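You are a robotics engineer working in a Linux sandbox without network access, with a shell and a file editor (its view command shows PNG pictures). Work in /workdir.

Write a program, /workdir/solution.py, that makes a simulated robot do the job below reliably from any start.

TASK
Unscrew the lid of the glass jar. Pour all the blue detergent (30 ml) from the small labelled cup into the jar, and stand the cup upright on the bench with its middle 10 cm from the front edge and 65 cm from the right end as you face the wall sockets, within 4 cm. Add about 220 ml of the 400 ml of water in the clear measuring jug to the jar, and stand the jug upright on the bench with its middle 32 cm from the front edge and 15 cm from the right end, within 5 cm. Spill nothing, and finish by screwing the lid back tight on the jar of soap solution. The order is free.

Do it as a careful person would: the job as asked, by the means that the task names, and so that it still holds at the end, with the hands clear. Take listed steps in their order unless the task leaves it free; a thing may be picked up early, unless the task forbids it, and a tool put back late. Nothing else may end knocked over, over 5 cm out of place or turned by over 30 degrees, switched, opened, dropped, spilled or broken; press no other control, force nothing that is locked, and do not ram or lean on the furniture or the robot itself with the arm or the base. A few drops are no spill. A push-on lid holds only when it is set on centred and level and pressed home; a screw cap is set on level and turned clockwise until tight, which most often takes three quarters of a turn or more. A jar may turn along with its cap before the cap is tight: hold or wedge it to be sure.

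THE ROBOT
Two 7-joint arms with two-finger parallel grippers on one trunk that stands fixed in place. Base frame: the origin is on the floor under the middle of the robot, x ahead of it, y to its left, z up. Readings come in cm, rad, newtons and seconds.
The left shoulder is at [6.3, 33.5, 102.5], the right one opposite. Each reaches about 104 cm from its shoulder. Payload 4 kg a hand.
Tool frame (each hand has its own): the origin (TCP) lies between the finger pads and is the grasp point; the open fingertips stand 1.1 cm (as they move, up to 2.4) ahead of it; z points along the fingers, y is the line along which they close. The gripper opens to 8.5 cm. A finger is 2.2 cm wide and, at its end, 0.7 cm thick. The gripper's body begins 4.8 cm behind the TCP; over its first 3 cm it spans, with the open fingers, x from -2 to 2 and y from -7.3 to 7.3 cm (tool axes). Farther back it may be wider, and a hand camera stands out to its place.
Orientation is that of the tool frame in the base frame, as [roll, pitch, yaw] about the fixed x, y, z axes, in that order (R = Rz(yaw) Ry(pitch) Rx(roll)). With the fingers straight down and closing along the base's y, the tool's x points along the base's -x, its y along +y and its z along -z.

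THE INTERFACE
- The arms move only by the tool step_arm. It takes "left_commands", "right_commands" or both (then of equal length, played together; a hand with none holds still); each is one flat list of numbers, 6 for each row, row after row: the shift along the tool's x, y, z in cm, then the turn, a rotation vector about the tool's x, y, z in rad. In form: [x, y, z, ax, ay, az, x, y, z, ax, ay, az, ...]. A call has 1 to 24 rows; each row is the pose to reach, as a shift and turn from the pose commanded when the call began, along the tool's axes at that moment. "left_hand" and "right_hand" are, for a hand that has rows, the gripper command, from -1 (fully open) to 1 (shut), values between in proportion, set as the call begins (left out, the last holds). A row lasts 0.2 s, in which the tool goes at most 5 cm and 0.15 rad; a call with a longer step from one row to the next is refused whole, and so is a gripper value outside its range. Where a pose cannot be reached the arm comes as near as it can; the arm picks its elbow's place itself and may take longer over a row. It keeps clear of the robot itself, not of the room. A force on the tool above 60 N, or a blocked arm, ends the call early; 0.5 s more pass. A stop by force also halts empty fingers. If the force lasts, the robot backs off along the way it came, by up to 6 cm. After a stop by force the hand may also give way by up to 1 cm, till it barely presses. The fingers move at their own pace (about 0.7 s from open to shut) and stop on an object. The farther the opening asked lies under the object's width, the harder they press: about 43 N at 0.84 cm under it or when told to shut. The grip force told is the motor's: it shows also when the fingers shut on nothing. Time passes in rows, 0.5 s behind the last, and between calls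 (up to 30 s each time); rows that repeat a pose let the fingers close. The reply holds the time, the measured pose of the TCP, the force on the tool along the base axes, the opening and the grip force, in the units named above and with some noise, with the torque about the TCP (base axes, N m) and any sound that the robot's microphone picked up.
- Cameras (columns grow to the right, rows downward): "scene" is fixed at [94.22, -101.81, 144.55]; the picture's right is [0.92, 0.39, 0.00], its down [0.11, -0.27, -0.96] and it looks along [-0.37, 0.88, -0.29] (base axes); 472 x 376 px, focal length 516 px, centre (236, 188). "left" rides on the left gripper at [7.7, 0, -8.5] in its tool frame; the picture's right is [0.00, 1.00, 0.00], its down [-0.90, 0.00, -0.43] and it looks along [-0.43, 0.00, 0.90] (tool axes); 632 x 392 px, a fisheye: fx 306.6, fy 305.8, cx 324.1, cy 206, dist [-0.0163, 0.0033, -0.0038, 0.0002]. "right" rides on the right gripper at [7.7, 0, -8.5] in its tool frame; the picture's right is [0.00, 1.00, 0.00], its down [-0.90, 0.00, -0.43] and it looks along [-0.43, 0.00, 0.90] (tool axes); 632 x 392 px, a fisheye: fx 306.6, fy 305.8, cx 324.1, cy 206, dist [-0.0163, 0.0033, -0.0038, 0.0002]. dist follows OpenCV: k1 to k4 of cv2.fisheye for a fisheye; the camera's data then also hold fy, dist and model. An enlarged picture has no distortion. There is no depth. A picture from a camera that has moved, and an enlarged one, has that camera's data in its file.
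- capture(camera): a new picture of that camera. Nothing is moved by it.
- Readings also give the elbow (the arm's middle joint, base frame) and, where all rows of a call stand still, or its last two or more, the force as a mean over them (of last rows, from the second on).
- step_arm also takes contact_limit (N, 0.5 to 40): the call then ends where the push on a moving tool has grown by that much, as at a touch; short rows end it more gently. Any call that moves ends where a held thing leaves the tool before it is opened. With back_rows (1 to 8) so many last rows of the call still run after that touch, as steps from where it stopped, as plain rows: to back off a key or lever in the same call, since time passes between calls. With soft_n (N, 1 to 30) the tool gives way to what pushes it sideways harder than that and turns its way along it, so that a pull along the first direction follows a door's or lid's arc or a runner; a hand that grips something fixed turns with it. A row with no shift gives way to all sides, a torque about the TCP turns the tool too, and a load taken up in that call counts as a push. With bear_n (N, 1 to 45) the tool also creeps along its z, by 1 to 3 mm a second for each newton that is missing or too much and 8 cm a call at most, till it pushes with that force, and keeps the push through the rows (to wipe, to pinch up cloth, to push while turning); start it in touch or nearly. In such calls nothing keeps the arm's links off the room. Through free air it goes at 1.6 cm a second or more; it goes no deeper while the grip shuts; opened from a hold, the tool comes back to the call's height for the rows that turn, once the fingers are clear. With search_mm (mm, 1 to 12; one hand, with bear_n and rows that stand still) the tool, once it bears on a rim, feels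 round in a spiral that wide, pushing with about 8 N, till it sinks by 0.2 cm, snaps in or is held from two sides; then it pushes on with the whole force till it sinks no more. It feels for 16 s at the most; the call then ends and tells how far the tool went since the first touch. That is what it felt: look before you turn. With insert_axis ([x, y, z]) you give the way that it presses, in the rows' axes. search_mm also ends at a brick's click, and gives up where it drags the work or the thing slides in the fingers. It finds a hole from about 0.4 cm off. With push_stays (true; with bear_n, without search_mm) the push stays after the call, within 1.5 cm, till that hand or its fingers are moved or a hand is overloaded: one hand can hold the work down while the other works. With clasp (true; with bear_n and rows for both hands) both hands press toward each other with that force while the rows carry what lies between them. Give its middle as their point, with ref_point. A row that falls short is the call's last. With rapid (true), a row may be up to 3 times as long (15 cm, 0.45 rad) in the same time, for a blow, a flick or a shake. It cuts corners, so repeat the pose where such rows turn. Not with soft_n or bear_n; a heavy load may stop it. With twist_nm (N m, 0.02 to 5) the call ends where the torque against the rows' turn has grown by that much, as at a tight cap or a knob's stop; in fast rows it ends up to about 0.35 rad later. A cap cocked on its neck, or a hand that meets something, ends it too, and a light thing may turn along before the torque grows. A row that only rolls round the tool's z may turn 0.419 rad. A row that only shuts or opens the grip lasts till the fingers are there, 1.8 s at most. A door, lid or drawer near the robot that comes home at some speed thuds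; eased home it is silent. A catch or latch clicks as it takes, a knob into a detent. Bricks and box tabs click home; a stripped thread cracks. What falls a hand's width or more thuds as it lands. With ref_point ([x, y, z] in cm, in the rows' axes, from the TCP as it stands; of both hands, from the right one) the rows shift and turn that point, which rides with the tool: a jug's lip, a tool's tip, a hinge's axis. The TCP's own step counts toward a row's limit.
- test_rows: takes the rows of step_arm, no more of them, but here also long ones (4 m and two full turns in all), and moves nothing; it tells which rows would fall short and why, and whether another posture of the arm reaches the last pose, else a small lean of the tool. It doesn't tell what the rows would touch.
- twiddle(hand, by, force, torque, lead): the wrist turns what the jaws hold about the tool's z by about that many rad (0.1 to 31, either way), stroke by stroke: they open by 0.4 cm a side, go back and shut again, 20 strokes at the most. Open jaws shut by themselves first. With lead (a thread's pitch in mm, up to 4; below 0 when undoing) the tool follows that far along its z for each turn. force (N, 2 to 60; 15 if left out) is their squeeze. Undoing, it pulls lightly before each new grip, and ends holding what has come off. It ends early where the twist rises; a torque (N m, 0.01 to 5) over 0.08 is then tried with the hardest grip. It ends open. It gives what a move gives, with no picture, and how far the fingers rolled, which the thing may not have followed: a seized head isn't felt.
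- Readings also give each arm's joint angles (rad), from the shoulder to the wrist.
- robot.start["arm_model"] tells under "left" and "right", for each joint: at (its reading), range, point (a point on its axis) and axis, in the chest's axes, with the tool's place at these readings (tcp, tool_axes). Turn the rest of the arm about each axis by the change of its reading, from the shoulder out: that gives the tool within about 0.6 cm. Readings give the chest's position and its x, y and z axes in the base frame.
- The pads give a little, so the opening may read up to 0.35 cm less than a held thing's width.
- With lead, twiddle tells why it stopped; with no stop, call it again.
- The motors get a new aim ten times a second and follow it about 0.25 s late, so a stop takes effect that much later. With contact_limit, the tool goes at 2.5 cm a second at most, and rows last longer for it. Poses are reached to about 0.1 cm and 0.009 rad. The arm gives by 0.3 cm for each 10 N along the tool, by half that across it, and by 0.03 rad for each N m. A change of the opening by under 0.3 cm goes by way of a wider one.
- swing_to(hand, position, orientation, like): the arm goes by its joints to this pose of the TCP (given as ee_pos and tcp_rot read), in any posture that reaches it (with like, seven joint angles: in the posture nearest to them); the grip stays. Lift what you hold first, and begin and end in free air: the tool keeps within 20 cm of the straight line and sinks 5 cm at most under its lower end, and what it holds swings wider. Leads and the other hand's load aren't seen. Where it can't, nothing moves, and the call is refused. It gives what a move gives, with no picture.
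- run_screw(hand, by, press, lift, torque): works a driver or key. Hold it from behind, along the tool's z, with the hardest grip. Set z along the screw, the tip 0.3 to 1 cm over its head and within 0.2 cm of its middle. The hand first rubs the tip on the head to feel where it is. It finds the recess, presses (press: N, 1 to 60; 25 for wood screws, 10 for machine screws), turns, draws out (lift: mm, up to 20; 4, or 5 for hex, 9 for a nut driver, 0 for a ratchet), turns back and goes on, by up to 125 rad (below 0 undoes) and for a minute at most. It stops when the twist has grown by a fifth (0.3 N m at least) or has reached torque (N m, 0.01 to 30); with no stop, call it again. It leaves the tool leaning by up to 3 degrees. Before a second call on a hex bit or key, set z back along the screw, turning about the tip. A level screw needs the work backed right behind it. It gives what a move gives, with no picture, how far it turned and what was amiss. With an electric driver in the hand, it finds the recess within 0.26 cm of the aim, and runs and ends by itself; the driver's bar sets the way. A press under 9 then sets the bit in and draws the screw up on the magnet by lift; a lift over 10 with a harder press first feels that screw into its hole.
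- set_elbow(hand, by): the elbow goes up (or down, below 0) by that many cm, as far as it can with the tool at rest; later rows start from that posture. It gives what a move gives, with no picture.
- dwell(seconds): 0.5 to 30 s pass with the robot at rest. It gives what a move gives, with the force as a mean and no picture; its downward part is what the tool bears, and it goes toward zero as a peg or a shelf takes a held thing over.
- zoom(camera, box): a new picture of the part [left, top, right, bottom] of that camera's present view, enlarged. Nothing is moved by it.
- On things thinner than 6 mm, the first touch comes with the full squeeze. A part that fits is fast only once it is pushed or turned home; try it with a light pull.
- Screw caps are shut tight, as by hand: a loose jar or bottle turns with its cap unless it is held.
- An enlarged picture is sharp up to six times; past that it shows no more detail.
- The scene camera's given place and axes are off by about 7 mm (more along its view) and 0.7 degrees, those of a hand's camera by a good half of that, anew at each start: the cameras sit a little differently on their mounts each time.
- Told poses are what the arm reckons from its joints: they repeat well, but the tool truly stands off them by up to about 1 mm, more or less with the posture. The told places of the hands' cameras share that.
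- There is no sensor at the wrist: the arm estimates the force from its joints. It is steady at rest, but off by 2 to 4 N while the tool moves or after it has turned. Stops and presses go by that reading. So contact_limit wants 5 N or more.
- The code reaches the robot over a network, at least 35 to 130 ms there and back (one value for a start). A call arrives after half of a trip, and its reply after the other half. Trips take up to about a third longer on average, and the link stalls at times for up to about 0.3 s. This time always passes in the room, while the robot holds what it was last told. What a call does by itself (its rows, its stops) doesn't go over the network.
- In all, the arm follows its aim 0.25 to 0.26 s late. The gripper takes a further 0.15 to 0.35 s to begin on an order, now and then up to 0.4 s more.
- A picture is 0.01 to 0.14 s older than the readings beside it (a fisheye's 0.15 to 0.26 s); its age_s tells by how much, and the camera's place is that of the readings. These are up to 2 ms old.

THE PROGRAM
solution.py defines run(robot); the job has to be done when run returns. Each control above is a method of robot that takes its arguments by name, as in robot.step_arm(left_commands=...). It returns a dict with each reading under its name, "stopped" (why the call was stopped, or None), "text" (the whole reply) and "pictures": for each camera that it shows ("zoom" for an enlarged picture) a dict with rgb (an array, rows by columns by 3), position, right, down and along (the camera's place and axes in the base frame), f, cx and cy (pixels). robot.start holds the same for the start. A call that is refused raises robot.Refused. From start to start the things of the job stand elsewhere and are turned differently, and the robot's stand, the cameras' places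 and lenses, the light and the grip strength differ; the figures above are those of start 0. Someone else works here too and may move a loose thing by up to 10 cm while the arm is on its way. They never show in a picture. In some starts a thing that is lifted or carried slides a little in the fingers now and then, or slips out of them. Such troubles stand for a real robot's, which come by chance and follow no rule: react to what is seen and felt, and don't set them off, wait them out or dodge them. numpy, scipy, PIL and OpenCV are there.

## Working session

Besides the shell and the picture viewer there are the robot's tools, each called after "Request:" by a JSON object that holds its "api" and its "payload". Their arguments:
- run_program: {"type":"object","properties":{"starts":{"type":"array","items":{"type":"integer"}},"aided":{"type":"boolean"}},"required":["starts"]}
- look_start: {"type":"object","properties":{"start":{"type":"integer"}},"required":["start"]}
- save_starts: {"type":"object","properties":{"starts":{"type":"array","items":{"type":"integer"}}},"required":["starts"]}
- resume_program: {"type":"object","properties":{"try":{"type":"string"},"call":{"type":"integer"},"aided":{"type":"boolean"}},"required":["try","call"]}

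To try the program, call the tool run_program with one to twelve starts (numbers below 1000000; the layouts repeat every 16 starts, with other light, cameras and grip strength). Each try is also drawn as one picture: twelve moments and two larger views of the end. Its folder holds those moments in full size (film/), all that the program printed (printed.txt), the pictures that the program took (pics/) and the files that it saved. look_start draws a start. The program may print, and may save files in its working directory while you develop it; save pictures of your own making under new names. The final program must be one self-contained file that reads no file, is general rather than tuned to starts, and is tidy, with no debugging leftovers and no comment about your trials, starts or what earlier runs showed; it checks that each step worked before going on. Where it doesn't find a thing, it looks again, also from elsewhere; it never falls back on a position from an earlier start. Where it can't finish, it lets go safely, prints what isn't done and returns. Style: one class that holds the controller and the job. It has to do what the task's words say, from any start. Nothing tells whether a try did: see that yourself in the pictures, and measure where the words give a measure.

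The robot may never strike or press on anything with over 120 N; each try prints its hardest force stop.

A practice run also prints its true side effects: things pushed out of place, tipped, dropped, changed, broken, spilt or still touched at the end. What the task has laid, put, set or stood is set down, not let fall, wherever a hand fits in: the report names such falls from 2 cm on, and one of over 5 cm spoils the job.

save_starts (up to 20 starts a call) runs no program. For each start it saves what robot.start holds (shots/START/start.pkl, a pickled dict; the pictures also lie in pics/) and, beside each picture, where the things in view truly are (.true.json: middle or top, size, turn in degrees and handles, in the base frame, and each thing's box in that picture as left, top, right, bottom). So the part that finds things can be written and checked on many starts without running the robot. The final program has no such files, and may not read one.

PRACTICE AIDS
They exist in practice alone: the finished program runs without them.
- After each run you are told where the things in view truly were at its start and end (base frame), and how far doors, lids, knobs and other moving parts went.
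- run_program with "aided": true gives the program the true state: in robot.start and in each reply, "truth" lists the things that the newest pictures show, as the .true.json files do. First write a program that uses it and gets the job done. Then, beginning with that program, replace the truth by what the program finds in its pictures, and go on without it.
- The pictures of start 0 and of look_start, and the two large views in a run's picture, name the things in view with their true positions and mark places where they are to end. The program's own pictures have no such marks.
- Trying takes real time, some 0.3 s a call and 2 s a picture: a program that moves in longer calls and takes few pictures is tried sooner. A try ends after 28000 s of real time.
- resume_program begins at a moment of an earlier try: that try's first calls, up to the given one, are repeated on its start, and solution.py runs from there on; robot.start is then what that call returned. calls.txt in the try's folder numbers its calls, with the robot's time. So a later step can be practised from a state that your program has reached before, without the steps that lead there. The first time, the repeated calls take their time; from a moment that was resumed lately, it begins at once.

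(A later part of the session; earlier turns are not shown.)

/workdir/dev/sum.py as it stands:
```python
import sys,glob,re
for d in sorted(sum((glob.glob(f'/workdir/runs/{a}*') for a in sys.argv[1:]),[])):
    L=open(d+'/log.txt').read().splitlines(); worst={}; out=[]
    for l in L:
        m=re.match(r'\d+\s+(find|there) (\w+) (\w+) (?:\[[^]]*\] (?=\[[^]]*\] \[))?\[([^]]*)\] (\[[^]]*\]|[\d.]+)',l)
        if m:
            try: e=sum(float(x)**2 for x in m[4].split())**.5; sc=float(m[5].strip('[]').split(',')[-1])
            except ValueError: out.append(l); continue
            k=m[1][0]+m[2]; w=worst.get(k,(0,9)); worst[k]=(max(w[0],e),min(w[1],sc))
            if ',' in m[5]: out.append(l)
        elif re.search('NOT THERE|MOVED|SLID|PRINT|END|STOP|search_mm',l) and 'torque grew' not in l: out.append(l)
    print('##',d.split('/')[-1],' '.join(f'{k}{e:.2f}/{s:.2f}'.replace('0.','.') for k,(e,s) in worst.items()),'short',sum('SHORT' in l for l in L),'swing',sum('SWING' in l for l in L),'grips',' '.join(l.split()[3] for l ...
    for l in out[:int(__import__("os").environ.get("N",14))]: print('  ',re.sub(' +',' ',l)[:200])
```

```bash
cd /workdir; cat /tmp/mc1.txt | cut -c1-150; sed -i 's/out\[:14\]/out[:int(__import__("os").environ.get("N",14))]/' dev/sum.py; N=40 python3 dev/sum.py 032 | grep -v "NOT THERE" | cut -c1-170
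```

```text
multiprocessing.pool.RemoteTraceback: 
"""
Traceback (most recent call last):
  File "/workdir/dev/mc.py", line 18, in one
    l=layout(k); t=time.time(); f=go(l); return k,f.fail,time.time()-t,' '.join(f.log[-4:]),l,f.worst
                                  ~~^^^
  File "/workdir/dev/fake.py", line 55, in go
    with contextlib.redirect_stdout(io.StringIO()): f.run()
                                                    ~~~~~^^
  File "<string>", line 426, in run
  File "<string>", line 809, in free_hands
  File "<string>", line 464, in has_load
KeyError: 'left_gripper_force'
"""

The above exception was the direct cause of the following exception:

Traceback (most recent call last):
  File "/workdir/dev/mc.py", line 20, in <module>
    with Pool(os.cpu_count()) as p: R=p.map(one,range(N),1)
                                      ~~~~~^^^^^^^^^^^^^^^^
KeyError: 'left_gripper_force'
## 032_start170 fcup.16/.77 fjug.34/.80 fjar.55/.51 tjug.21/.80 tjar.43/.52 tcup.19/.72 flid.25/.83 short 5 swing 1 grips 2.21 7.92 7.92 7.92 8.08 4.6 4.6 4.6 4.6 4.6 4.6
   32 PRINT inject move jug [1.57 3.17 0. ]
   57 find jug right [ 63.84 -27.32] [0.04 0.15] [0.79, 0.8] (array([177. , 0.2]), 177.0)
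   78 SLID jug [7.67 0.06 5.99] tilt 0 w 2.21 open_jar/arrange_jug
   87 PRINT inject move jar [-3.68 0.5 0. ]
   105 find jar left [62.85 6.05] [0.05 0.05] [0.86, 0.86] 
   134 PRINT inject drop lid
   PRINT Setback: the lid has slipped out of the right hand open_jar/unscrew/lift/check_seat/check_hold/check_hold
   218 MOVED lid [65.8, -7.5, 91.6] 3.0 -> [65.9, -7.7, 91.3] 3.0 0 open_jar/unscrew/put_down/let_go/set_opening L [58.22, 2.78, 94.86] R [65.61, -7.49, 92.35]
   229 PRINT inject move cup [-4.74 3.78 0. ]
   248 find cup left [61.04 21.24] [0.04 0.04] [0.78, 0.77] 
   263 PRINT inject drop cup
   PRINT Setback: the cup has slipped out of the left hand pour_detergent/take_cup/lift/check_seat/check_hold/check_hold
   PRINT Setback: the wrist cannot pour from this posture pour_detergent/__enter__/over_jar
   PRINT Setback: the wrist cannot pour from this posture pour_detergent/__enter__/over_jar
   PRINT Setback: the wrist cannot pour from this posture pour_detergent/__enter__/over_jar
   PRINT Setback: the wrist cannot pour from this posture pour_detergent/__enter__/over_jar
   PRINT Setback: the wrist cannot pour from this posture pour_detergent/__enter__/over_jar
   PRINT Not done: pouring the detergent, standing the cup in its place, pouring the water, standing the jug in its place, shutting the jar, the last check 
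   END 823.5 1210 [ 49.75 -32.25 90. ] False
## 032_start194 fcup.16/.74 fjug.26/.72 fjar.56/.63 tjug.52/.49 tjar.38/.54 tcup.19/.69 flid.27/.81 tlid.25/.76 short 0 swing 2 grips 2.2 7.85 7.96 7.85 7.96 4.67 4.67 1.
   32 PRINT inject move jug [ 2.79 -1.17 0. ]
   55 find jug right [ 62.81 -24. ] [-0.24 -0.04] [0.77, 0.77] (array([-27. , 0.48]), -27.0)
   78 PRINT inject move jar [3.44 2.35 0. ]
   96 find jar left [66.74 -5.54] [-0.06 0.06] [0.86, 0.86] 
   126 PRINT inject drop lid
   PRINT Setback: the lid has slipped out of the right hand open_jar/unscrew/lift/check_seat/check_hold/check_hold
   206 PRINT inject move cup [ 4.05 -2.91 0. ]
   225 find cup left [66.2 13.03] [-0.1 0.13] [0.76, 0.74] 
   240 PRINT inject drop cup
   PRINT Setback: the cup has slipped out of the left hand pour_detergent/take_cup/lift/check_seat/check_hold/check_hold
   348 PRINT inject move jug [ 5.74 -2.13 0. ]
   370 find jug right [ 61.98 -33.04] [-0.25 -0.02] [0.76, 0.76] (array([-66.5 , 0.35]), -66.0)
   435 PRINT inject move jar [6.39 0.26 0. ]
   454 find jar left [63.59 -7.13] [-0.11 0.07] [0.85, 0.82] 
   471 PRINT inject move lid [3.69 0.7 0. ]
   487 find lid right [ 67.34 -18.18] [-0.26 -0.08] [0.81, 0.82] 
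   497 PRINT inject drop lid
   PRINT Setback: the lid has slipped out of the right hand shut_jar/take_lid/lift/check_seat/check_hold/check_hold
   PRINT Done, with 218 ml of water in the jar. 
   END 806.8 1479 [ 54.5 -43.25 90. ] True
## 032_start201 fcup.10/.74 fjug.29/.76 fjar.49/.69 tjug.31/.48 tjar.50/.45 tcup.09/.70 flid.22/.83 tlid.26/.84 short 0 swing 0 grips 2.2 7.97 7.99 7.8 8.08 4.63 4.68 1.0
   32 PRINT inject move jug [-3.98 4.4 0. ]
   54 find jug right [ 64.75 -36.08] [ 0.26 -0.07] [0.8, 0.8] (array([-172. , 0.35]), -172.0)
   77 PRINT inject move jar [ 6.33 -0.68 0. ]
   95 find jar left [ 61.72 -12.54] [ 0.02 -0.04] [0.86, 0.86] 
   123 PRINT inject drop lid
   PRINT Setback: the lid has slipped out of the right hand open_jar/unscrew/lift/check_seat/check_hold/check_hold
   207 MOVED lid [69.3, -22.6, 92.1] 61.0 -> [69.3, -22.2, 91.3] 61.0 0 open_jar/unscrew/put_down/let_go/set_opening L [61.87, -13.04, 94.84] R [69.08, -22.47, 92.64]
   218 PRINT inject move cup [-0.26 4.35 0. ]
   237 find cup left [63.68 8.9 ] [-0.02 -0.1 ] [0.74, 0.75] 
   252 PRINT inject drop cup
   PRINT Setback: the cup has slipped out of the left hand pour_detergent/take_cup/lift/check_seat/check_hold/check_hold
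   360 PRINT inject move jug [5.09 2.96 0. ]
   382 find jug right [ 61.14 -35.6 ] [0.11 0.02] [0.79, 0.79] (array([-67.5 , 0.26]), -66.0)
   446 PRINT inject move jar [-2.79 2.47 0. ]
   465 find jar left [ 61.92 -13.08] [ 0.02 -0.08] [0.81, 0.82] 
   482 PRINT inject move lid [-3.22 -2.04 0. ]
   498 find lid right [ 69.46 -22.25] [ 0.16 -0.05] [0.83, 0.83] 
   508 PRINT inject drop lid
   PRINT Setback: the lid has slipped out of the right hand shut_jar/take_lid/lift/check_seat/check_hold/check_hold
   PRINT Done, with 217 ml of water in the jar. 
   END 840.8 1514 [ 50.25 -43. 90. ] True
## 032_start204 fcup.13/.75 fjug.23/.77 fjar.24/.54 tjug.07/.80 tjar.27/.57 tcup.17/.75 flid.17/.81 short 6 swing 1 grips 2.2 7.88 7.92 7.8 8.0 4.68 4.68 4.68 4.68 4.68 4
   32 PRINT inject move jug [-5.36 4.75 0. ]
   58 find jug right [ 61.82 -22.37] [-0.1 0.07] [0.8, 0.78] (array([-161. , 0.39]), -161.0)
   97 PRINT inject move jar [-4.04 2.29 0. ]
   115 find jar left [58.84 -1.03] [0.04 0.07] [0.84, 0.83] 
   142 SLID jar [-0.63 0.11 -0.11] tilt 0 w 7.8 open_jar/unscrew
   142 SLID lid [-0.12 -0.04 1.26] tilt 0 w 7.88 open_jar/unscrew
   143 PRINT inject drop lid
   PRINT Setback: the lid has slipped out of the right hand open_jar/unscrew/lift/check_seat/check_hold/check_hold
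   223 PRINT inject move cup [1.61 7.15 0. ]
   242 find cup left [56.02 16.86] [0.02 0.06] [0.75, 0.75] 
   257 PRINT inject drop cup
   PRINT Setback: the cup has slipped out of the left hand pour_detergent/take_cup/lift/check_seat/check_hold/check_hold
   PRINT Setback: the wrist cannot pour from this posture pour_detergent/__enter__/over_jar
   PRINT Setback: the wrist cannot pour from this posture pour_detergent/__enter__/over_jar
   445 SLID cup [-1.35 0.05 0.58] tilt 1 w 4.72 pour_detergent/take_cup/lift
   PRINT Setback: the wrist cannot pour from this posture pour_detergent/__enter__/over_jar
   PRINT Setback: the wrist cannot pour from this posture pour_detergent/__enter__/over_jar
   PRINT Setback: the wrist cannot pour from this posture pour_detergent/__enter__/over_jar
   PRINT Not done: pouring the detergent, standing the cup in its place, pouring the water, standing the jug in its place, shutting the jar, the last check 
   END 742.3 1131 [ 44.5 -37.5 90. ] False
```

```bash
cd /workdir; wc -l dev/core.py dev/job.py; cat dev/mk.sh; cat dev/inject.py
```

```text
  382 dev/core.py
  793 dev/job.py
 1175 total
#!/bin/bash
# mk.sh DRY VERBOSE
cd /workdir; (cat dev/core.py dev/job.py; echo "DRY=$1; VERBOSE=$2"; cat dev/wrap.py) > solution.py

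class Hurt(Dev):
    done=set()
    def once(s,k):
        if k in s.done: return False
        s.done.add(k); return True
    def reach_for(s,hand,name,opening,plan):
        if not (name=='jar' and hand=='right') and s.once((name,opening,s.water>100)):
            rng=np.random.default_rng(int(s.readings['clock']*10))
            for _ in range(50):
                d=rng.uniform(3,9)*toward(rng.uniform(0,360)); p=frame(d)@s.things[name]; q=foot(p)-s.corner
                if 5<q[0]<18 and q[1]>6 and all(apart(p,o)>10.5 for n,o in s.things.items() if n!=name): s.things[name]=p; log(s.n,'PRINT inject move',name,d); break
        return super().reach_for(hand,name,opening,plan)
    def lift(s,hand,height):
        h=s.held[hand]
        if h.name!='jug' and s.once((h.name,'drop',s.water>100)):
            if height>3.6: s.move(hand,raised(s.pose(hand),1.2),stride=1)
            log(s.n,'PRINT inject drop',h.name); s.set_opening(hand,h.opening); s.move(hand,raised(s.pose(hand),height),stride=1); s.set_opening(hand,0); return s.check_seat(hand)
        return super().lift(hand,height)
Dev=Hurt
```

```bash
cd /workdir; cat dev/job.py
```

```text
# ----------------------------------------------------------------------------------------- the job

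# What a hand has taken: `grip` is the tool's pose in the thing's frame, `opening` the width at which
# it was approached and `way_out` the way back, in the tool's frame.
Hold = namedtuple("Hold", "name grip opening way_out")
GRIP_WIDTHS = {"jar": (7.6, 8.2), "lid": (7.6, 8.2), "cup": (4.2, 5.0),
               "handle": (1.9, 2.5), "handle's top": (0.85, 1.14), "jug": (0.85, 1.2)}
HIGHEST_GRIPS = {"lid": 3.25, "cup": 5.4, "jug": 14.0}
JUG_SAG = ((1.07, 1.17, 1.28, 1.93), (0, 6, 11, 27))    # openings to which it prises the fingers, and its tilts
AMPLE, TIGHT = 2.0, 0.3     # room that is gladly taken, and the least that will do
SEEN = 0.42                 # the fit above which a thing counts as seen


class SoapJob:
    """The controller and the job. A step that does not work out raises RuntimeError."""

    def __init__(self, robot):
        self.robot = robot
        self.readings = robot.start
        self.lenses = robot.start["pictures"]
        self.mounts = {hand: np.zeros(6) for hand in SIDE}
        self.corner = None
        self.things = {}
        self.held = {}
        self.jar_slid = np.zeros(3)
        self.lid_tight = True
        self.detergent = self.water = 0.0

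    def run(self):
        steps = [("finding the things", self.survey),
                 ("opening the jar", self.open_jar),
                 ("pouring the detergent", self.pour_detergent),
                 ("standing the cup in its place", self.stand_cup),
                 ("pouring the water", self.pour_water),
                 ("standing the jug in its place", self.stand_jug),
                 ("shutting the jar", self.shut_jar),
                 ("the last check", self.last_check)]
        while steps and self.attempt(steps[0][1]):
            steps.pop(0)
        if steps:
            with suppress(RuntimeError, self.robot.Refused):
                self.free_hands()
            print("Not done:", ", ".join(task for task, _ in steps))
        else:
            print(f"Done, with {self.water:.0f} ml of water in the jar.")

    def attempt(self, step):
        """Do a step; after a setback free the hands, look at everything anew and try again."""
        for setbacks in range(6):
            try:
                if setbacks and self.things:
                    self.free_hands()
                    self.look_round()
                step()
                return True
            except (RuntimeError, self.robot.Refused) as setback:
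                print("Setback:", setback)
        return False

    # ---- readings and plain moves

    def call(self, control, **arguments):
        reply = getattr(self.robot, control)(**arguments)
        if "left_ee_pos" in reply:
            self.readings = reply
        heard = str(reply.get("heard", ""))
        if "snap" in heard or "pop" in heard:
            self.lid_tight = heard.rfind("snap") > heard.rfind("pop")
        return reply

    def pose(self, hand):
        pose = frame(self.readings[f"{hand}_ee_pos"])
        pose[:3, :3] = Rotation.from_euler("xyz", self.readings[f"{hand}_tcp_rot"]).as_matrix()
        return pose

    def opening(self, hand):
        return self.readings[f"{hand}_grip_width"]

    def has_load(self, hand):
        return self.opening(hand) > 0.5 and self.readings[f"{hand}_gripper_force"] > 5

    def is_steep(self, hand):
        return self.pose(hand)[2, 2] < -0.5

    def play(self, paths, control="step_arm", **options):
        """Send each hand's poses, of which the first is its present one, as the rows of one call."""
        rows = {f"{hand}_commands": np.ravel([offset(poses[0], pose) for pose in poses[1:]]).tolist()
                for hand, poses in paths.items()}
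        return self.call(control, **rows, **options)

    def follow(self, hand, waypoints, stride=4.0, turn=7.0, **options):
        """Go through the waypoints; return why the hand was stopped, or None."""
        poses = path([self.pose(hand), *waypoints], stride, turn)
        for first in range(0, len(poses) - 1, 24):
            stopped = self.play({hand: poses[first:first + 25]}, **options)["stopped"]
            if stopped:
                return stopped
        return None

    def move(self, hand, *waypoints, **options):
        """Go through the waypoints and make sure of arriving."""
        stopped = self.follow(hand, waypoints, **options)
        if stopped or strides(self.pose(hand), waypoints[-1], 1.0, 5.0) > 1:
            raise RuntimeError(f"the {hand} hand did not arrive: {stopped or 'out of reach'}")

    def set_opening(self, hand, width):
        if abs(self.opening(hand) - width) > 0.2:
            self.play({hand: [self.pose(hand)] * 2}, **{f"{hand}_hand": 1 - 2 * width / OPEN})

    def close_on(self, hand, part):
        self.set_opening(hand, 0)
        self.check_grip(hand, part)

    def check_grip(self, hand, part):
        least, most = GRIP_WIDTHS[part]
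        if not least < self.opening(hand) < most:
            raise RuntimeError(f"the {part} does not sit in the {hand} hand as it should")

    # ---- planning

    def gaps(self, hand, poses, opening=None, hold=None, ignore=(), **placed):
        """At each pose, the least gap that a hand has to anything or to the end of its reach.

        The hand is taken as it is now, unless its `opening` (and `hold`) is given. `placed` puts
        things, or the other hand, elsewhere than they are now.
        """
        def outside(beyond):
            return np.linalg.norm(beyond.clip(0), axis=1) + beyond.max(1).clip(None, 0)

        if opening is None:
            opening, hold = self.opening(hand), self.held.get(hand)
        balls, other = hand_balls(opening), OTHER[hand]
        if hold:
            load = hull(hold.name)
            load[:, :3] = (load[:, :3] - foot(hold.grip)) @ hold.grip[:3, :3]
            balls, ignore = np.vstack([balls, load]), (*ignore, hold.name)
        centres = (balls[:, :3] @ poses[:, :3, :3].swapaxes(1, 2) + poses[:, None, :3, 3]).reshape(-1, 3)
        distances = [outside(np.maximum(low - centres, centres - high)) for low, high in APPARATUS + self.corner]
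        for name, pose in {**self.things, other: self.pose(other), **placed}.items():
            if name in ignore:
                continue
            local = (centres - foot(pose)) @ pose[:3, :3]
            if name == other:
                distances += [np.linalg.norm(local - ball[:3], axis=1) - ball[3] for ball in hand_balls(OPEN)]
            else:
                distances += [outside(np.c_[np.hypot(local[:, 0] - shift, local[:, 1]) - radius, local[:, 2] - height])
                              for shift, radius, height in BULK[name]]
        gaps = np.min(distances, 0).reshape(len(poses), -1) - balls[:, 3]
        return np.minimum(gaps.min(1), reach_margin(hand, poses))

    def room(self, hand, waypoints, *grasp, **setting):
        """The least gap along a way."""
        return self.gaps(hand, np.array(path(waypoints)), *grasp, **setting).min()

    @staticmethod
    def pick(options, rate):
        """The first option with ample room, or else the roomiest, and its room."""
        best = (None, -np.inf)
        for option in options:
            room = rate(option)
            if room > best[1]:
                best = (option, room)
            if room >= AMPLE:
                break
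        return best

    def choose(self, purpose, options, rate):
        option, room = self.pick(options, rate)
        if room < TIGHT:
            raise RuntimeError(f"there is no room to {purpose}")
        return option

    def arm_follows(self, hand, waypoints):
        """Whether the arm itself, from its present posture, can go through the waypoints."""
        return "would fall short" not in self.play({hand: [self.pose(hand), *waypoints]}, "test_rows")["text"]

    def bench_spots(self, near, border, step):
        """Places on the bench, `border` inside its edges, in the order of their distance from `near`."""
        spots = self.corner + grid(np.arange(border, 30, step), np.arange(border, 60, step), 0).reshape(-1, 3)
        return spots[np.linalg.norm(spots - near, axis=1).argsort()]

    def travel(self, hand, goal):
        """Go to a pose, over or around whatever is in the way."""
        def gates(pose):
            """Poses above this one and nearer the shoulder. An upright hand leans as it rises, to gain reach."""
            inward, lean = bearing(SHOULDER[hand] - foot(pose)), 0.8 * (pose[2, 2] < -0.98)
            shifted = (frame(foot(pose) + back * toward(inward) + up * UP, inward, lean * up, -inward)
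                       @ frame(-foot(pose)) @ pose for back in (0, 7, 15) for up in (0, 4, 8, 12, 18))
            least = min(0, self.room(hand, [pose]) - 1)
            return [gate for gate in shifted if self.room(hand, [pose, gate]) > least]

        def length(route):
            return np.linalg.norm(np.diff([foot(pose) for pose in (start, *route)], axis=0), axis=1).sum()

        def rate(route):
            """The least gap on a route; close to a cramped start or goal, less will do."""
            poses = np.array(path([start, *route]))
            gaps = self.gaps(hand, poses)
            nearness = np.interp(np.linalg.norm(poses[:, None, :3, 3] - poses[[0, -1], :3, 3], axis=-1), (2, 9), (1, 0))
            return (gaps + (nearness * (AMPLE + TIGHT - gaps[[0, -1]]).clip(0)).max(1)).min()

        start = self.pose(hand)
        ends = list(itertools.product(gates(start), gates(goal)))
        routes = sorted(([first, last, goal] for first, last in ends), key=length)
        if hand not in self.held:
            middle = resting(hand, STEEP if self.is_steep(hand) else LEVEL)
            routes += sorted(([first, middle, last, goal] for first, last in ends), key=length)
        for _ in range(8):
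            route, room = self.pick(routes, rate)
            if room < TIGHT:
                break
            if self.arm_follows(hand, route):
                return self.move(hand, *route, **({"stride": 2.0, "turn": 4.0} if hand in self.held else {}))
            routes = [other for other in routes if other is not route]
        raise RuntimeError(f"the {hand} hand finds no free way")

    def rest(self, hand, pitch=None):
        """Go to a resting pose beside the work, from which the wrist bends the natural way."""
        present = STEEP if self.is_steep(hand) else LEVEL
        pitch = pitch or present
        if strides(self.pose(hand), resting(hand, present), 1.0, 3.0) > 1:
            try:
                self.travel(hand, resting(hand, present))
            except RuntimeError:
                self.follow(hand, [raised(self.pose(hand), BENCH + 36 - self.pose(hand)[2, 3])], contact_limit=15)
        pose = resting(hand, pitch)
        if strides(self.pose(hand), pose, 1.0, 3.0) > 1:
            self.follow(hand, [pose])
        wrist = np.array(self.readings[f"{hand}_joint angles"])[[4, 6]]
        if abs(wrist).max() > 1.7 or strides(self.pose(hand), pose, 1.0, 3.0) > 1:
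            self.call("swing_to", hand=hand, position=foot(pose).tolist(), like=list(REST_JOINTS[pitch]),
                      orientation=Rotation.from_matrix(pose[:3, :3]).as_euler("xyz").tolist())

    # ---- looking

    def look_of(self, name):
        """The drums that a thing shows at this point of the job."""
        if name == "jug":
            return jug_look(JUG_ML - self.water)
        if name == "cup":
            return LOOKS["empty cup" if self.detergent else "full cup"]
        if name == "jar" and "lid" in self.things:
            return jar_look(self.detergent + self.water) if self.detergent else LOOKS["open jar"]
        return LOOKS["lid" if name == "lid" else "shut jar"]

    def picture(self, hand, shift, half):
        """An enlarged view of the square `shift` pixels off the middle of the hand's camera."""
        lens = self.lenses[hand]
        size = np.array(lens["rgb"].shape[1::-1])
        half = min(half, size.min() / 2)
        middle = np.clip(np.add((lens["cx"], lens["cy"]), shift), half, size - half)
        box = [int(edge) for edge in (*(middle - half), *(middle + half))]
        return make_view(hand, self.call("zoom", camera=hand, box=box)["pictures"]["zoom"])

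    def view(self, hand, target, radius):
        """A view, from where the hand is, of what lies within `radius` of `target`."""
        self.call("dwell", seconds=0.5)
        camera = self.pose(hand) @ frame(CAMERA, 0, -CAMERA_DIP, 90)
        ray, focal = (target - foot(camera)) @ camera[:3, :3], self.lenses[hand]["f"]
        aside = np.hypot(ray[0], ray[1]) + 1e-6
        shift = focal * np.arctan2(aside, ray[2]) * ray[:2] / aside
        return remount(self.picture(hand, shift, focal * np.arctan(radius / np.linalg.norm(ray))), self.mounts[hand])

    def aim_camera(self, hand, target, heading, dips, distances):
        options = (viewpoint(target, turned, dip, distance) for distance in distances for dip in dips
                   for turned in nearest_first(heading - 30, heading + 30, 10, heading))
        pose = self.choose("look", options, lambda pose: self.room(hand, [pose]))
        if pose[2, 2] < -0.5 and not self.is_steep(hand):
            self.rest(hand, STEEP)
        self.travel(hand, pose)

    def view_from_above(self, hand, place, steeply=False):
        dips = (88, 78, 68) if steeply else (65, 58)
        self.aim_camera(hand, place + 4 * UP, int(bearing(place - SHOULDER[hand])), dips, (32, 38, 44))
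        self.set_opening(hand, OPEN)
        return self.view(hand, place + 4 * UP, 17)

    def find(self, name, hand):
        """Find a thing from above: where it was last seen, and failing that all around."""
        last = foot(self.things[name])
        for shift in ((0, 0, 0), (0, 9, 0), (0, -9, 0), (8, 0, 0), (-6, 0, 0)):
            guess = last + shift
            for _ in range(2):
                view = self.view_from_above(hand, guess, steeply=name == "jug")
                place, score = fit_drums([view], self.look_of(name), guess, 12)
                centred, guess = np.linalg.norm(place - guess) < 3, place
                heading, lead = fit_handle(view, place) if name == "jug" else (0, 1)
                if centred and score > SEEN and lead > 0.06:
                    self.things[name] = frame(place, heading)
                    return
                if centred or score < SEEN / 2:
                    break
        raise RuntimeError(f"the {name} is not to be seen standing on the bench")

    def sighting(self, name, hand):
        """How far from its known place the hand, from where it is, sees a thing; None if it is not there."""
        known = foot(self.things[name])
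        place, score = fit_drums([self.view(hand, known + 5 * UP, 12)], self.look_of(name), known, 4)
        return place - known if score > SEEN / 2 and np.linalg.norm(place - known) < 0.7 else None

    def confirm(self, name, hand):
< truncated lines 304-463 >
...ed))

        return self.pick((self.side_approach(tool(foot(jar) + 4.8 * UP, heading, 10))
                          for heading in nearest_first(-70, 30, 10, -22)), rate)

    def hold_jar(self):
        """Hold the jar on the bench with the left hand, at its work spot."""
        def plan():
            way, room = self.jar_approach(self.work_spot())
            if room < TIGHT:
                raise RuntimeError("there is no room to hold the jar")
            return way

        self.reach_for("left", "jar", OPEN, plan)
        self.close_on("left", "jar")
        self.slide_jar(foot(self.work_spot()) - foot(self.things["jar"]))

    def slide_jar(self, shift):
        if np.linalg.norm(shift) > 0.1:
            self.move("left", frame(shift) @ self.pose("left"), stride=0.5)
            self.things["jar"] = frame(shift) @ self.things["jar"]
            self.jar_slid += shift

    @staticmethod
    def lid_approach(lid, heading):
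        grasp = frame(foot(lid), heading) @ LID_GRIP
        return [raised(grasp, 5), grasp]

    def lid_parking(self, **placed):
        """The right hand's way down to a free place for the lid, and its room."""
        things = {**self.things, **placed}
        jar = things["jar"]
        spots = [spot for spot in map(frame, self.bench_spots(foot(jar) - (2, 13, 0), 5.5, 1.5)[:150])
                 if 11.5 < apart(spot, jar) < 19 and apart(spot, things["jug"]) > 12
                 and apart(spot, frame(SHOULDER["right"])) < 66 and apart(spot, frame(self.corner + JUG_GOAL)) > 14]
        return self.pick((self.lid_approach(spot, heading) for spot in spots[:12] for heading in (0, 40, -40, 80, -80)),
                         lambda way: self.room("right", way, OPEN, Hold("lid", LID_GRIP, OPEN, []), **placed))

    def twist_poses(self):
        """The right hand's poses on the lid, clear of the left hand, from clockwise to anticlockwise."""
        heading = bearing(self.pose("left")[:3, 2])
        return [frame(foot(self.things["jar"]) + LID_SEAT * UP, heading + turn) @ LID_GRIP for turn in (-40, 40)]

    def open_jar(self):
        if "lid" not in self.things:
            self.arrange_jug(for_lid=True)
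            self.unscrew()

    def unscrew(self):
        """Turn the lid anticlockwise till it lifts off, and lay it on the bench."""
        self.rest("right")
        self.hold_jar()
        self.find("jar", "right")
        parking, room = self.lid_parking()
        if room < TIGHT:
            raise RuntimeError("there is no room to lay the lid down")
        self.reach_for("right", "jar", OPEN, lambda: [raised(self.twist_poses()[0], height) for height in (5, 0)])
        tight, loose = self.twist_poses()
        for _ in range(8):
            self.close_on("right", "lid")
            self.move("right", raised(loose, 0.2))
            if not self.follow("right", [raised(loose, 1.5)], stride=0.4, contact_limit=15):
                break
            self.set_opening("right", OPEN)
            self.move("right", tight)
        else:
            raise RuntimeError("the lid does not come off")
        self.held["right"] = self.held["right"]._replace(name="lid", grip=LID_GRIP)
        self.things["lid"] = parking[-1] @ inverse(LID_GRIP)
        self.lid_tight = False
        self.lift("right", 3.5)
        self.put_down("right", self.things["lid"])
        self.let_go("left")

    def take_lid(self):
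        def plan():
            ways = (self.lid_approach(self.things["lid"], heading) for heading in nearest_first(-120, 120, 20, 0))
            return self.choose("take the lid", ways, lambda way: self.room("right", way, OPEN, ignore=("lid",)))

        self.reach_for("right", "lid", OPEN, plan)
        self.close_on("right", "lid")
        self.lift("right", 4)

    def screw_on(self):
        """Set the lid on the jar, and turn and press it till it clicks home and turns no more."""
        self.lower("right", self.twist_poses()[1] @ inverse(LID_GRIP))
        self.follow("right", [self.pose("right") @ frame(heading=60)], bear_n=5, twist_nm=0.8)
        self.follow("right", [self.pose("right")] * 6, bear_n=17)
        self.follow("right", [self.pose("right") @ frame(heading=20)], turn=2.0, bear_n=8, twist_nm=0.4)
        self.follow("right", [raised(self.pose("right"), -0.15)])       # so that the fingers leave without a pull
        self.check_grip("right", "lid")
        del self.things["lid"]
        self.let_go("right")

    def press_home(self):
        """Press on the middle of the lid with the shut fingers."""
        above = raised(self.twist_poses()[0], 4)
        self.move("right", above)
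        self.set_opening("right", 0)
        self.follow("right", [raised(above, -2.5)], stride=0.11, contact_limit=5)
        self.follow("right", [self.pose("right")] * 6, bear_n=42)
        self.follow("right", [raised(above, 5)])
        self.set_opening("right", OPEN)

    def shut_jar(self):
        if "lid" not in self.things and not self.lid_tight:
            self.unscrew()
        self.rest("right", STEEP)
        self.hold_jar()
        if "lid" in self.things:
            self.travel("right", raised(self.twist_poses()[1], 5))
            self.confirm("jar", "right")
            self.take_lid()
            self.screw_on()
            if not self.lid_tight:
                self.press_home()
            if not self.lid_tight:
                raise RuntimeError("the lid is not tight")
            self.rest("right")
        self.slide_jar(-self.jar_slid)
        self.let_go("left")

    # ---- the cup and the jug

    def take_cup(self):
        def plan():
            cup = foot(self.things["cup"])
            ways = (self.side_approach(tool(cup + 4.3 * UP, heading, pitch))
                    for pitch in (15, 28) for heading in nearest_first(-100, 60, 10, -38))
            return self.choose("take the cup", ways, lambda way: self.room("left", way, 7.5, ignore=("cup",)))

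        self.reach_for("left", "cup", 7.5, plan)
        self.close_on("left", "cup")
        self.lift("left", 4)

    @staticmethod
    def hook_approach(jug):
        entry = jug @ HOOK_ENTRY
        return [raised(backed(entry, 10), 9), backed(entry, 7.5), entry]

    def arrange_jug(self, for_lid=False):
        """Slide and turn the jug on the bench, if need be, so that there is room to take it and to work."""
        spot = self.work_spot()
        jar_way, _ = self.jar_approach(spot, jug=frame())

        def suits(jug):
            room = min(self.room("right", self.hook_approach(jug), 3.2, ignore=("jug", "left"), jar=spot),
                       apart(jug, spot) - 14)
            if for_lid and room > TIGHT:
                room = min(room, self.jar_approach(spot, jug=jug)[1])
            if for_lid and room > TIGHT:
                left = frame(foot(spot) - foot(self.things["jar"])) @ jar_way[-1]
                room = min(room, self.lid_parking(jug=jug, jar=spot, left=left)[1])
            return room

        def slide_room(goal, grip):
            way = [pose @ grip for pose in path([self.things["jug"], goal], 5.0, 20.0)]
            if any(pose[:3, 0] @ toward(bearing(SHOULDER["right"] - foot(pose)) - 10) > 0.8 for pose in way):
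                return 0        # the wrist cannot turn the camera past the arm
            room = min(self.room("right", way, 2.2, Hold("jug", grip, 5.5, []), ignore=("left",)) + 1,
                       *(self.room("right", [raised(pose, 5), pose], 5.5, ignore=("jug", "left"))
                         for pose in (way[0], way[-1])))
            before, after = ([frame(foot(end) + 5 * UP, spare) @ frame(-foot(end)) @ end for spare in (-15, 15)]
                             for end in (way[0], way[-1]))
            return room if room < TIGHT or self.arm_follows("right", before + way + after) else 0

        def best_pinch(goal):
            return self.pick(PINCHES, lambda grip: slide_room(goal, grip))

        def rate(goal):
            room = suits(goal)
            return min(room, best_pinch(goal)[1]) if room > TIGHT else room

        def plan():
            nonlocal goal
            self.rest("right", STEEP)
            jug = self.things["jug"]
            goals = [frame(place, -65 + turn) for place in (foot(jug), *self.bench_spots(foot(jug), 7.5, 3)[:50])
                     for turn in (0, -25, 25, -50, 45)]
            goals.sort(key=lambda pose: apart(pose, jug) + 0.3 * abs(bearing(pose[:3, 0]) + 65))
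            goal = self.choose("turn the jug", goals, rate)
            pinch = jug @ best_pinch(goal)[0]
            return [raised(pinch, 5), pinch]

        goal = self.things["jug"]
        if suits(goal) >= AMPLE / 2:
            return
        self.reach_for("right", "jug", 5.5, plan)
        self.close_on("right", "handle")
        self.move("right", *(pose @ self.held["right"].grip for pose in path([self.things["jug"], goal], 0.7, 5.0)))
        self.things["jug"] = goal
        self.let_go("right")
        self.find("jug", "right")

    def take_jug(self):
        self.find("jug", "right")
        self.arrange_jug()
        self.reach_for("right", "jug", 3.2, lambda: self.choose(
            "take the jug", [self.hook_approach(self.things["jug"])],
            lambda way: self.room("right", way, 3.2, ignore=("jug",))))
        # The upper finger has to come down outside the jug's rim before it is brought up against it.
        clear, *against = (self.things["jug"] @ frame((out, 0, up)) @ HOOK
                           for out, up in ((0.75, -0.3), (0.1, -0.3), (-0.25, 0)))
        self.move("right", clear, stride=0.3)
        self.set_opening("right", 2.0)
        self.move("right", *against, stride=0.3)
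        way_out = [inverse(HOOK) @ HOOK_ENTRY @ stop for stop in (frame(), *self.held["right"].way_out)]
        self.held["right"] = Hold("jug", HOOK, 3.2, way_out)
        self.close_on("right", "handle's top")
        self.lift("right", 4)

    @contextmanager
    def over_jar(self, hand, pouring, headings, tilts):
        """Hold a vessel over the jar while the other hand watches; yield a function that tilts it.

        Whatever happens meanwhile, the vessel is turned upright again before it leaves the jar.
        """
        def poses(heading, tilts):
            return [pouring(jar, heading, tilt) @ hold.grip for tilt in tilts]

        def tilt_to(tilt, rows, stay=0):
            present = np.degrees(np.arccos(min(1, (self.pose(hand) @ inverse(hold.grip))[2, 2])))
            self.move(hand, *poses(side, [*np.linspace(present, tilt, rows + 1)[1:], *[tilt] * stay]))
            self.check_grip(hand, hold.name)

        jar, hold = self.things["jar"], self.held[hand]
        side = self.choose("pour", headings, lambda side: self.room(hand, poses(side, tilts), ignore=("jar", "lid")))
        self.travel(hand, *poses(side, [0]))
        self.confirm("jar", OTHER[hand])
        self.check_seat(hand)
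        hold = self.held[hand]
        if not self.arm_follows(hand, poses(side, tilts)):
            raise RuntimeError("the wrist cannot pour from this posture")
        try:
            yield tilt_to
        finally:
            tilt_to(0, 22)

    def watch_jar(self, hand):
        """Make sure that the jar stands where it can be poured into, and keep this hand's camera on it."""
        self.rest(OTHER[hand])
        self.find("jar", hand)
        if apart(self.work_spot(), self.things["jar"]) > 1.5:
            self.rest("right")
            self.hold_jar()
            self.let_go("left")
            self.rest("left")
            self.find("jar", hand)
        self.aim_camera(hand, foot(self.things["jar"]) + 4 * UP, -40 * SIDE[hand], (50,), (44, 50))

    def contents(self, hand):
        """The millilitres of blue liquid that this hand sees in the jar, once it has settled."""
        jar, before = foot(self.things["jar"]), np.inf
        for _ in range(8):
            self.call("dwell", seconds=1.5)
            level, sharpness = fit_level(self.view(hand, jar + 4 * UP, 9), jar)
            if sharpness > 0.3 and abs(level - before) < 0.09:
                return (level - JAR_FLOOR) * ML_PER_CM
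            before = level
        raise RuntimeError("the level in the jar is not to be seen")

    def pour_detergent(self):
        self.watch_jar("right")
        self.take_cup()
        with self.over_jar("left", cup_pouring, nearest_first(20, 130, 10, 68), range(0, 126, 25)) as tilt_to:
            tilt_to(55, 11)
            tilt_to(125, 24)
            self.detergent = DETERGENT_ML
            self.call("dwell", seconds=5)
        if self.contents("right") < 0.75 * DETERGENT_ML:
            raise RuntimeError("too little detergent is in the jar")

    def pour_water(self):
        self.watch_jar("left")
        self.water = self.contents("left") - DETERGENT_ML
        if self.water < WATER_ML - 10:
            self.take_jug()
            with self.over_jar("right", jug_pouring, nearest_first(-130, -10, 5, -66), range(0, 73, 12)) as tilt_to:
                self.pour_stages(tilt_to)
        if self.water < WATER_ML - 10:
            raise RuntimeError("too little water is in the jar")

    def pour_stages(self, tilt_to):
        """Pour part of the water, learn from the level how far to tilt for the rest, and top up."""
        onset = JUG_ONSET
        tilt_to(onset - 5, 17)
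        for _ in range(6):
            missing = WATER_ML - self.water
            if missing < 10:
                break
            aim = WATER_ML if missing < 65 else self.water + 0.55 * missing
            tilt = onset + aim / ML_PER_DEGREE
            tilt_to(tilt, 12, stay=11)
            tilt_to(tilt - 8, 4)
            before, self.water = self.water, self.contents("left") - DETERGENT_ML
            onset = tilt - self.water / ML_PER_DEGREE if self.water > before + 5 else onset + 1

    def stand(self, hand, name, goal, take, headings):
        goal = self.corner + goal
        if hand not in self.held:
            if apart(self.things[name], frame(goal)) < 2.5:
                return
            take()
        hold = self.held[hand]

        def rate(place):
            pose = place @ hold.grip
            return min(self.room(hand, [raised(pose, 3), pose]),
                       self.room(hand, [pose, *(pose @ np.array(hold.way_out))], hold.opening, ignore=(name,)))

        self.put_down(hand, self.choose(f"stand the {name}", (frame(goal, heading) for heading in headings), rate))
        self.find(name, hand)
        if apart(self.things[name], frame(goal)) > 2.5:
            raise RuntimeError(f"the {name} is not in its place")

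    def stand_cup(self):
        self.stand("left", "cup", CUP_GOAL, self.take_cup, nearest_first(-100, 60, 10, -48))

    def stand_jug(self):
        self.stand("right", "jug", JUG_GOAL, self.take_jug, nearest_first(-140, -20, 10, -78))

    def last_check(self):
        self.look_round()
        self.stand_cup()
        self.stand_jug()
        for hand in SIDE:
            self.rest(hand)


def run(robot):
    SoapJob(robot).run()
```

```bash
cd /workdir; sed -n 300,465p dev/job.py
```

```text
        place, score = fit_drums([self.view(hand, known + 5 * UP, 12)], self.look_of(name), known, 4)
        return place - known if score > SEEN / 2 and np.linalg.norm(place - known) < 0.7 else None

    def confirm(self, name, hand):
        shift = self.sighting(name, hand)
        if shift is None:
            raise RuntimeError(f"the {name} is no longer in its place")
        self.things[name] = frame(shift) @ self.things[name]

    def look_round(self):
        """Find everything anew; a lid that was taken off may have fallen back on the jar."""
        jar = foot(self.things["jar"])
        if "lid" in self.things and fit_drums([self.view_from_above("right", jar)], LOOKS["shut jar"], jar, 1)[1] > SEEN:
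            del self.things["lid"]
        for name in self.things:
            hand = "left" if name == "cup" else "right"
            self.rest(OTHER[hand])
            self.find(name, hand)

    def survey(self):
        """Look over the bench with both hands, calibrate their cameras and find everything."""
        def stations(side):
            return [tool((48, 22 * side, 120), 180, 90), tool((54, 24 * side, 120), -90 * side, 90),
                    viewpoint(np.array([60, 20 * side - 5, BENCH]), 0, 88, 42),
                    viewpoint(np.array([60, 14 * side - 5, BENCH]), -25 * side, 58, 42)]

        if self.corner is None:
            views = []
            for goals in zip(*map(stations, SIDE.values())):
                ways = {hand: (self.pose(hand), goal) for hand, goal in zip(SIDE, goals)}
                count = max(strides(*way, 4.5, 8.0) for way in ways.values())
                if self.play({hand: [way[0], *between(*way, count)] for hand, way in ways.items()})["stopped"]:
                    raise RuntimeError("the hands were stopped above the bench")
                self.call("dwell", seconds=0.5)
                views += [self.picture(hand, (0, -35), 155) for hand in SIDE]
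            self.mounts = mount_errors(views)
            views = [remount(view, self.mounts[view.hand]) for view in views]
            corner, sharpness = bench_corner(views[2:6])
            if sharpness < 0.35:
                raise RuntimeError("the edges of the bench are not to be seen")
            self.corner = corner
            for name in ("cup", "jug", "jar"):
                place, _ = fit_drums(views[:2] + views[-2:], self.look_of(name), corner + (14, 36, 0), (12, 34))
                self.things[name] = frame(place)
        self.look_round()

    # ---- taking and leaving things

    def reach_for(self, hand, name, opening, plan):
        """Bring the open fingers round a thing, looking at each stop whether it is still there.

        `plan` gives the stops on the way in and, last, the pose of the grasp.
        """
        sure = False
        for _ in range(4):
            *stops, grasp = plan()
            known = self.things[name] if name == "jug" else frame(foot(self.things[name]), bearing(grasp[:3, 1]) + 90)
            self.rest(hand, STEEP if grasp[2, 2] < -0.5 else LEVEL)
            self.set_opening(hand, opening)
            self.travel(hand, stops[0])
            for stop in stops:
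                self.move(hand, stop, stride=2.0)
                shift = np.zeros(3) if sure else self.sighting(name, hand)
                if shift is None:
                    break
            else:
                way_out = [inverse(grasp) @ stop for stop in reversed(stops)]
                self.held[hand] = Hold(name, inverse(known) @ grasp, opening, way_out)
                self.things[name] = known if name == "jug" else frame(shift) @ known
                grasp = self.things[name] @ self.held[hand].grip
                return self.move(hand, grasp @ way_out[0], grasp, stride=1.0, contact_limit=12)
            self.move(hand, stops[0])
            self.find(name, hand)
            sure = apart(known, self.things[name]) < 0.5
        raise RuntimeError(f"the {name} does not stay in its place")

    def lift(self, hand, height):
        self.move(hand, raised(self.pose(hand), height), stride=1.0)
        self.check_seat(hand)

    def check_hold(self, hand):
        """Make sure that the hand still has its load, and see how far that has slid in the fingers."""
        hold = self.held[hand]
        if not self.has_load(hand):
            raise RuntimeError(f"the {hold.name} has slipped out of the {hand} hand")
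        if hold.name == "jug":
            sag = np.interp(self.opening(hand), *JUG_SAG)
            self.held[hand] = hold._replace(grip=frame(foot(HOOK), tip=sag) @ frame(-foot(HOOK)) @ HOOK)
            return
        load = self.pose(hand) @ inverse(hold.grip)
        view = self.view(hand, foot(self.pose(hand)), 9)
        place, score = max((fit_drums([view], self.look_of(hold.name), foot(load) - drop * UP, 1.5)
                            for drop in np.arange(-0.3, 3.3, 0.1)), key=lambda fit: fit[1])
        if score > 0.7 * SEEN:
            self.held[hand] = hold._replace(grip=inverse(frame(place - foot(load)) @ load) @ self.pose(hand))

    def check_seat(self, hand):
        """Make sure that the load still sits well enough in the fingers to work with it."""
        self.check_hold(hand)
        hold = self.held[hand]
        self.check_grip(hand, hold.name)
        if hold.grip[2, 3] > HIGHEST_GRIPS[hold.name]:
            raise RuntimeError(f"the {hold.name} has slid too far down in the {hand} hand")

    def lower(self, hand, place):
        """Carry the load over a place and lower it till it touches."""
        self.travel(hand, raised(place @ self.held[hand].grip, 3.5))
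        self.check_hold(hand)
        pose = place @ self.held[hand].grip
        self.follow(hand, [raised(pose, 2), raised(pose, -0.4)], stride=0.3, contact_limit=6)

    def put_down(self, hand, place):
        self.lower(hand, place)
        self.things[self.held[hand].name] = place
        self.let_go(hand)

    def let_go(self, hand):
        hold = self.held.pop(hand)
        self.set_opening(hand, hold.opening)
        self.move(hand, *(self.pose(hand) @ np.array(hold.way_out)), stride=1.5)

    def free_hands(self):
        """Set down what is carried where it was taken from, let go and draw back."""
        for hand in ("right", "left"):
            if hand in self.held:
                place = self.things[self.held[hand].name]
                carried = self.pose(hand) @ inverse(self.held[hand].grip)
                if self.has_load(hand) and carried[2, 3] > place[2, 3] + 0.5:
                    self.put_down(hand, place)
                else:
                    self.let_go(hand)
            if self.things:
                self.rest(hand)

    # ---- the jar and its lid

    def work_spot(self):
        """Where the jar has to stand for both hands to work at it: as near its place as may be."""
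        def suits(spot):
            depth, across, _ = spot - self.corner
            return (5.5 < depth < 16 and across > 20 and spot[0] > 54
                    and np.linalg.norm((spot - SHOULDER["right"])[:2]) < 63.5
                    and np.linalg.norm(spot - foot(self.things["cup"])) > 12)

        place = foot(self.things["jar"])
        if suits(place):
            return frame(place)
        spots = (spot for spot in self.bench_spots(place, 6, 0.5)
                 if all(suits(spot + 0.5 * out) for out in toward(np.arange(0, 360, 45))))
        return frame(next(spots, place))

    @staticmethod
    def side_approach(grasp):
        return [raised(backed(grasp, 7.5), 8), backed(grasp, 7.5), grasp]

    def jar_approach(self, spot, **placed):
        """The left hand's way to the jar that leaves the most room to slide it to `spot`, and that room."""
        jar = frame(foot(self.things["jar"]))

        def rate(way):
            slid = [spot @ inverse(jar) @ pose for pose in reversed(way)]
            return min(self.room("left", way + slid, OPEN, ignore=("jar", "right"), **placed),
                       self.room("left", [way[-1], slid[0]], OPEN, Hold("jar", inverse(jar) @ way[-1], OPEN, []),
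                                 ignore=("right",), **placed))

        return self.pick((self.side_approach(tool(foot(jar) + 4.8 * UP, heading, 10))
```

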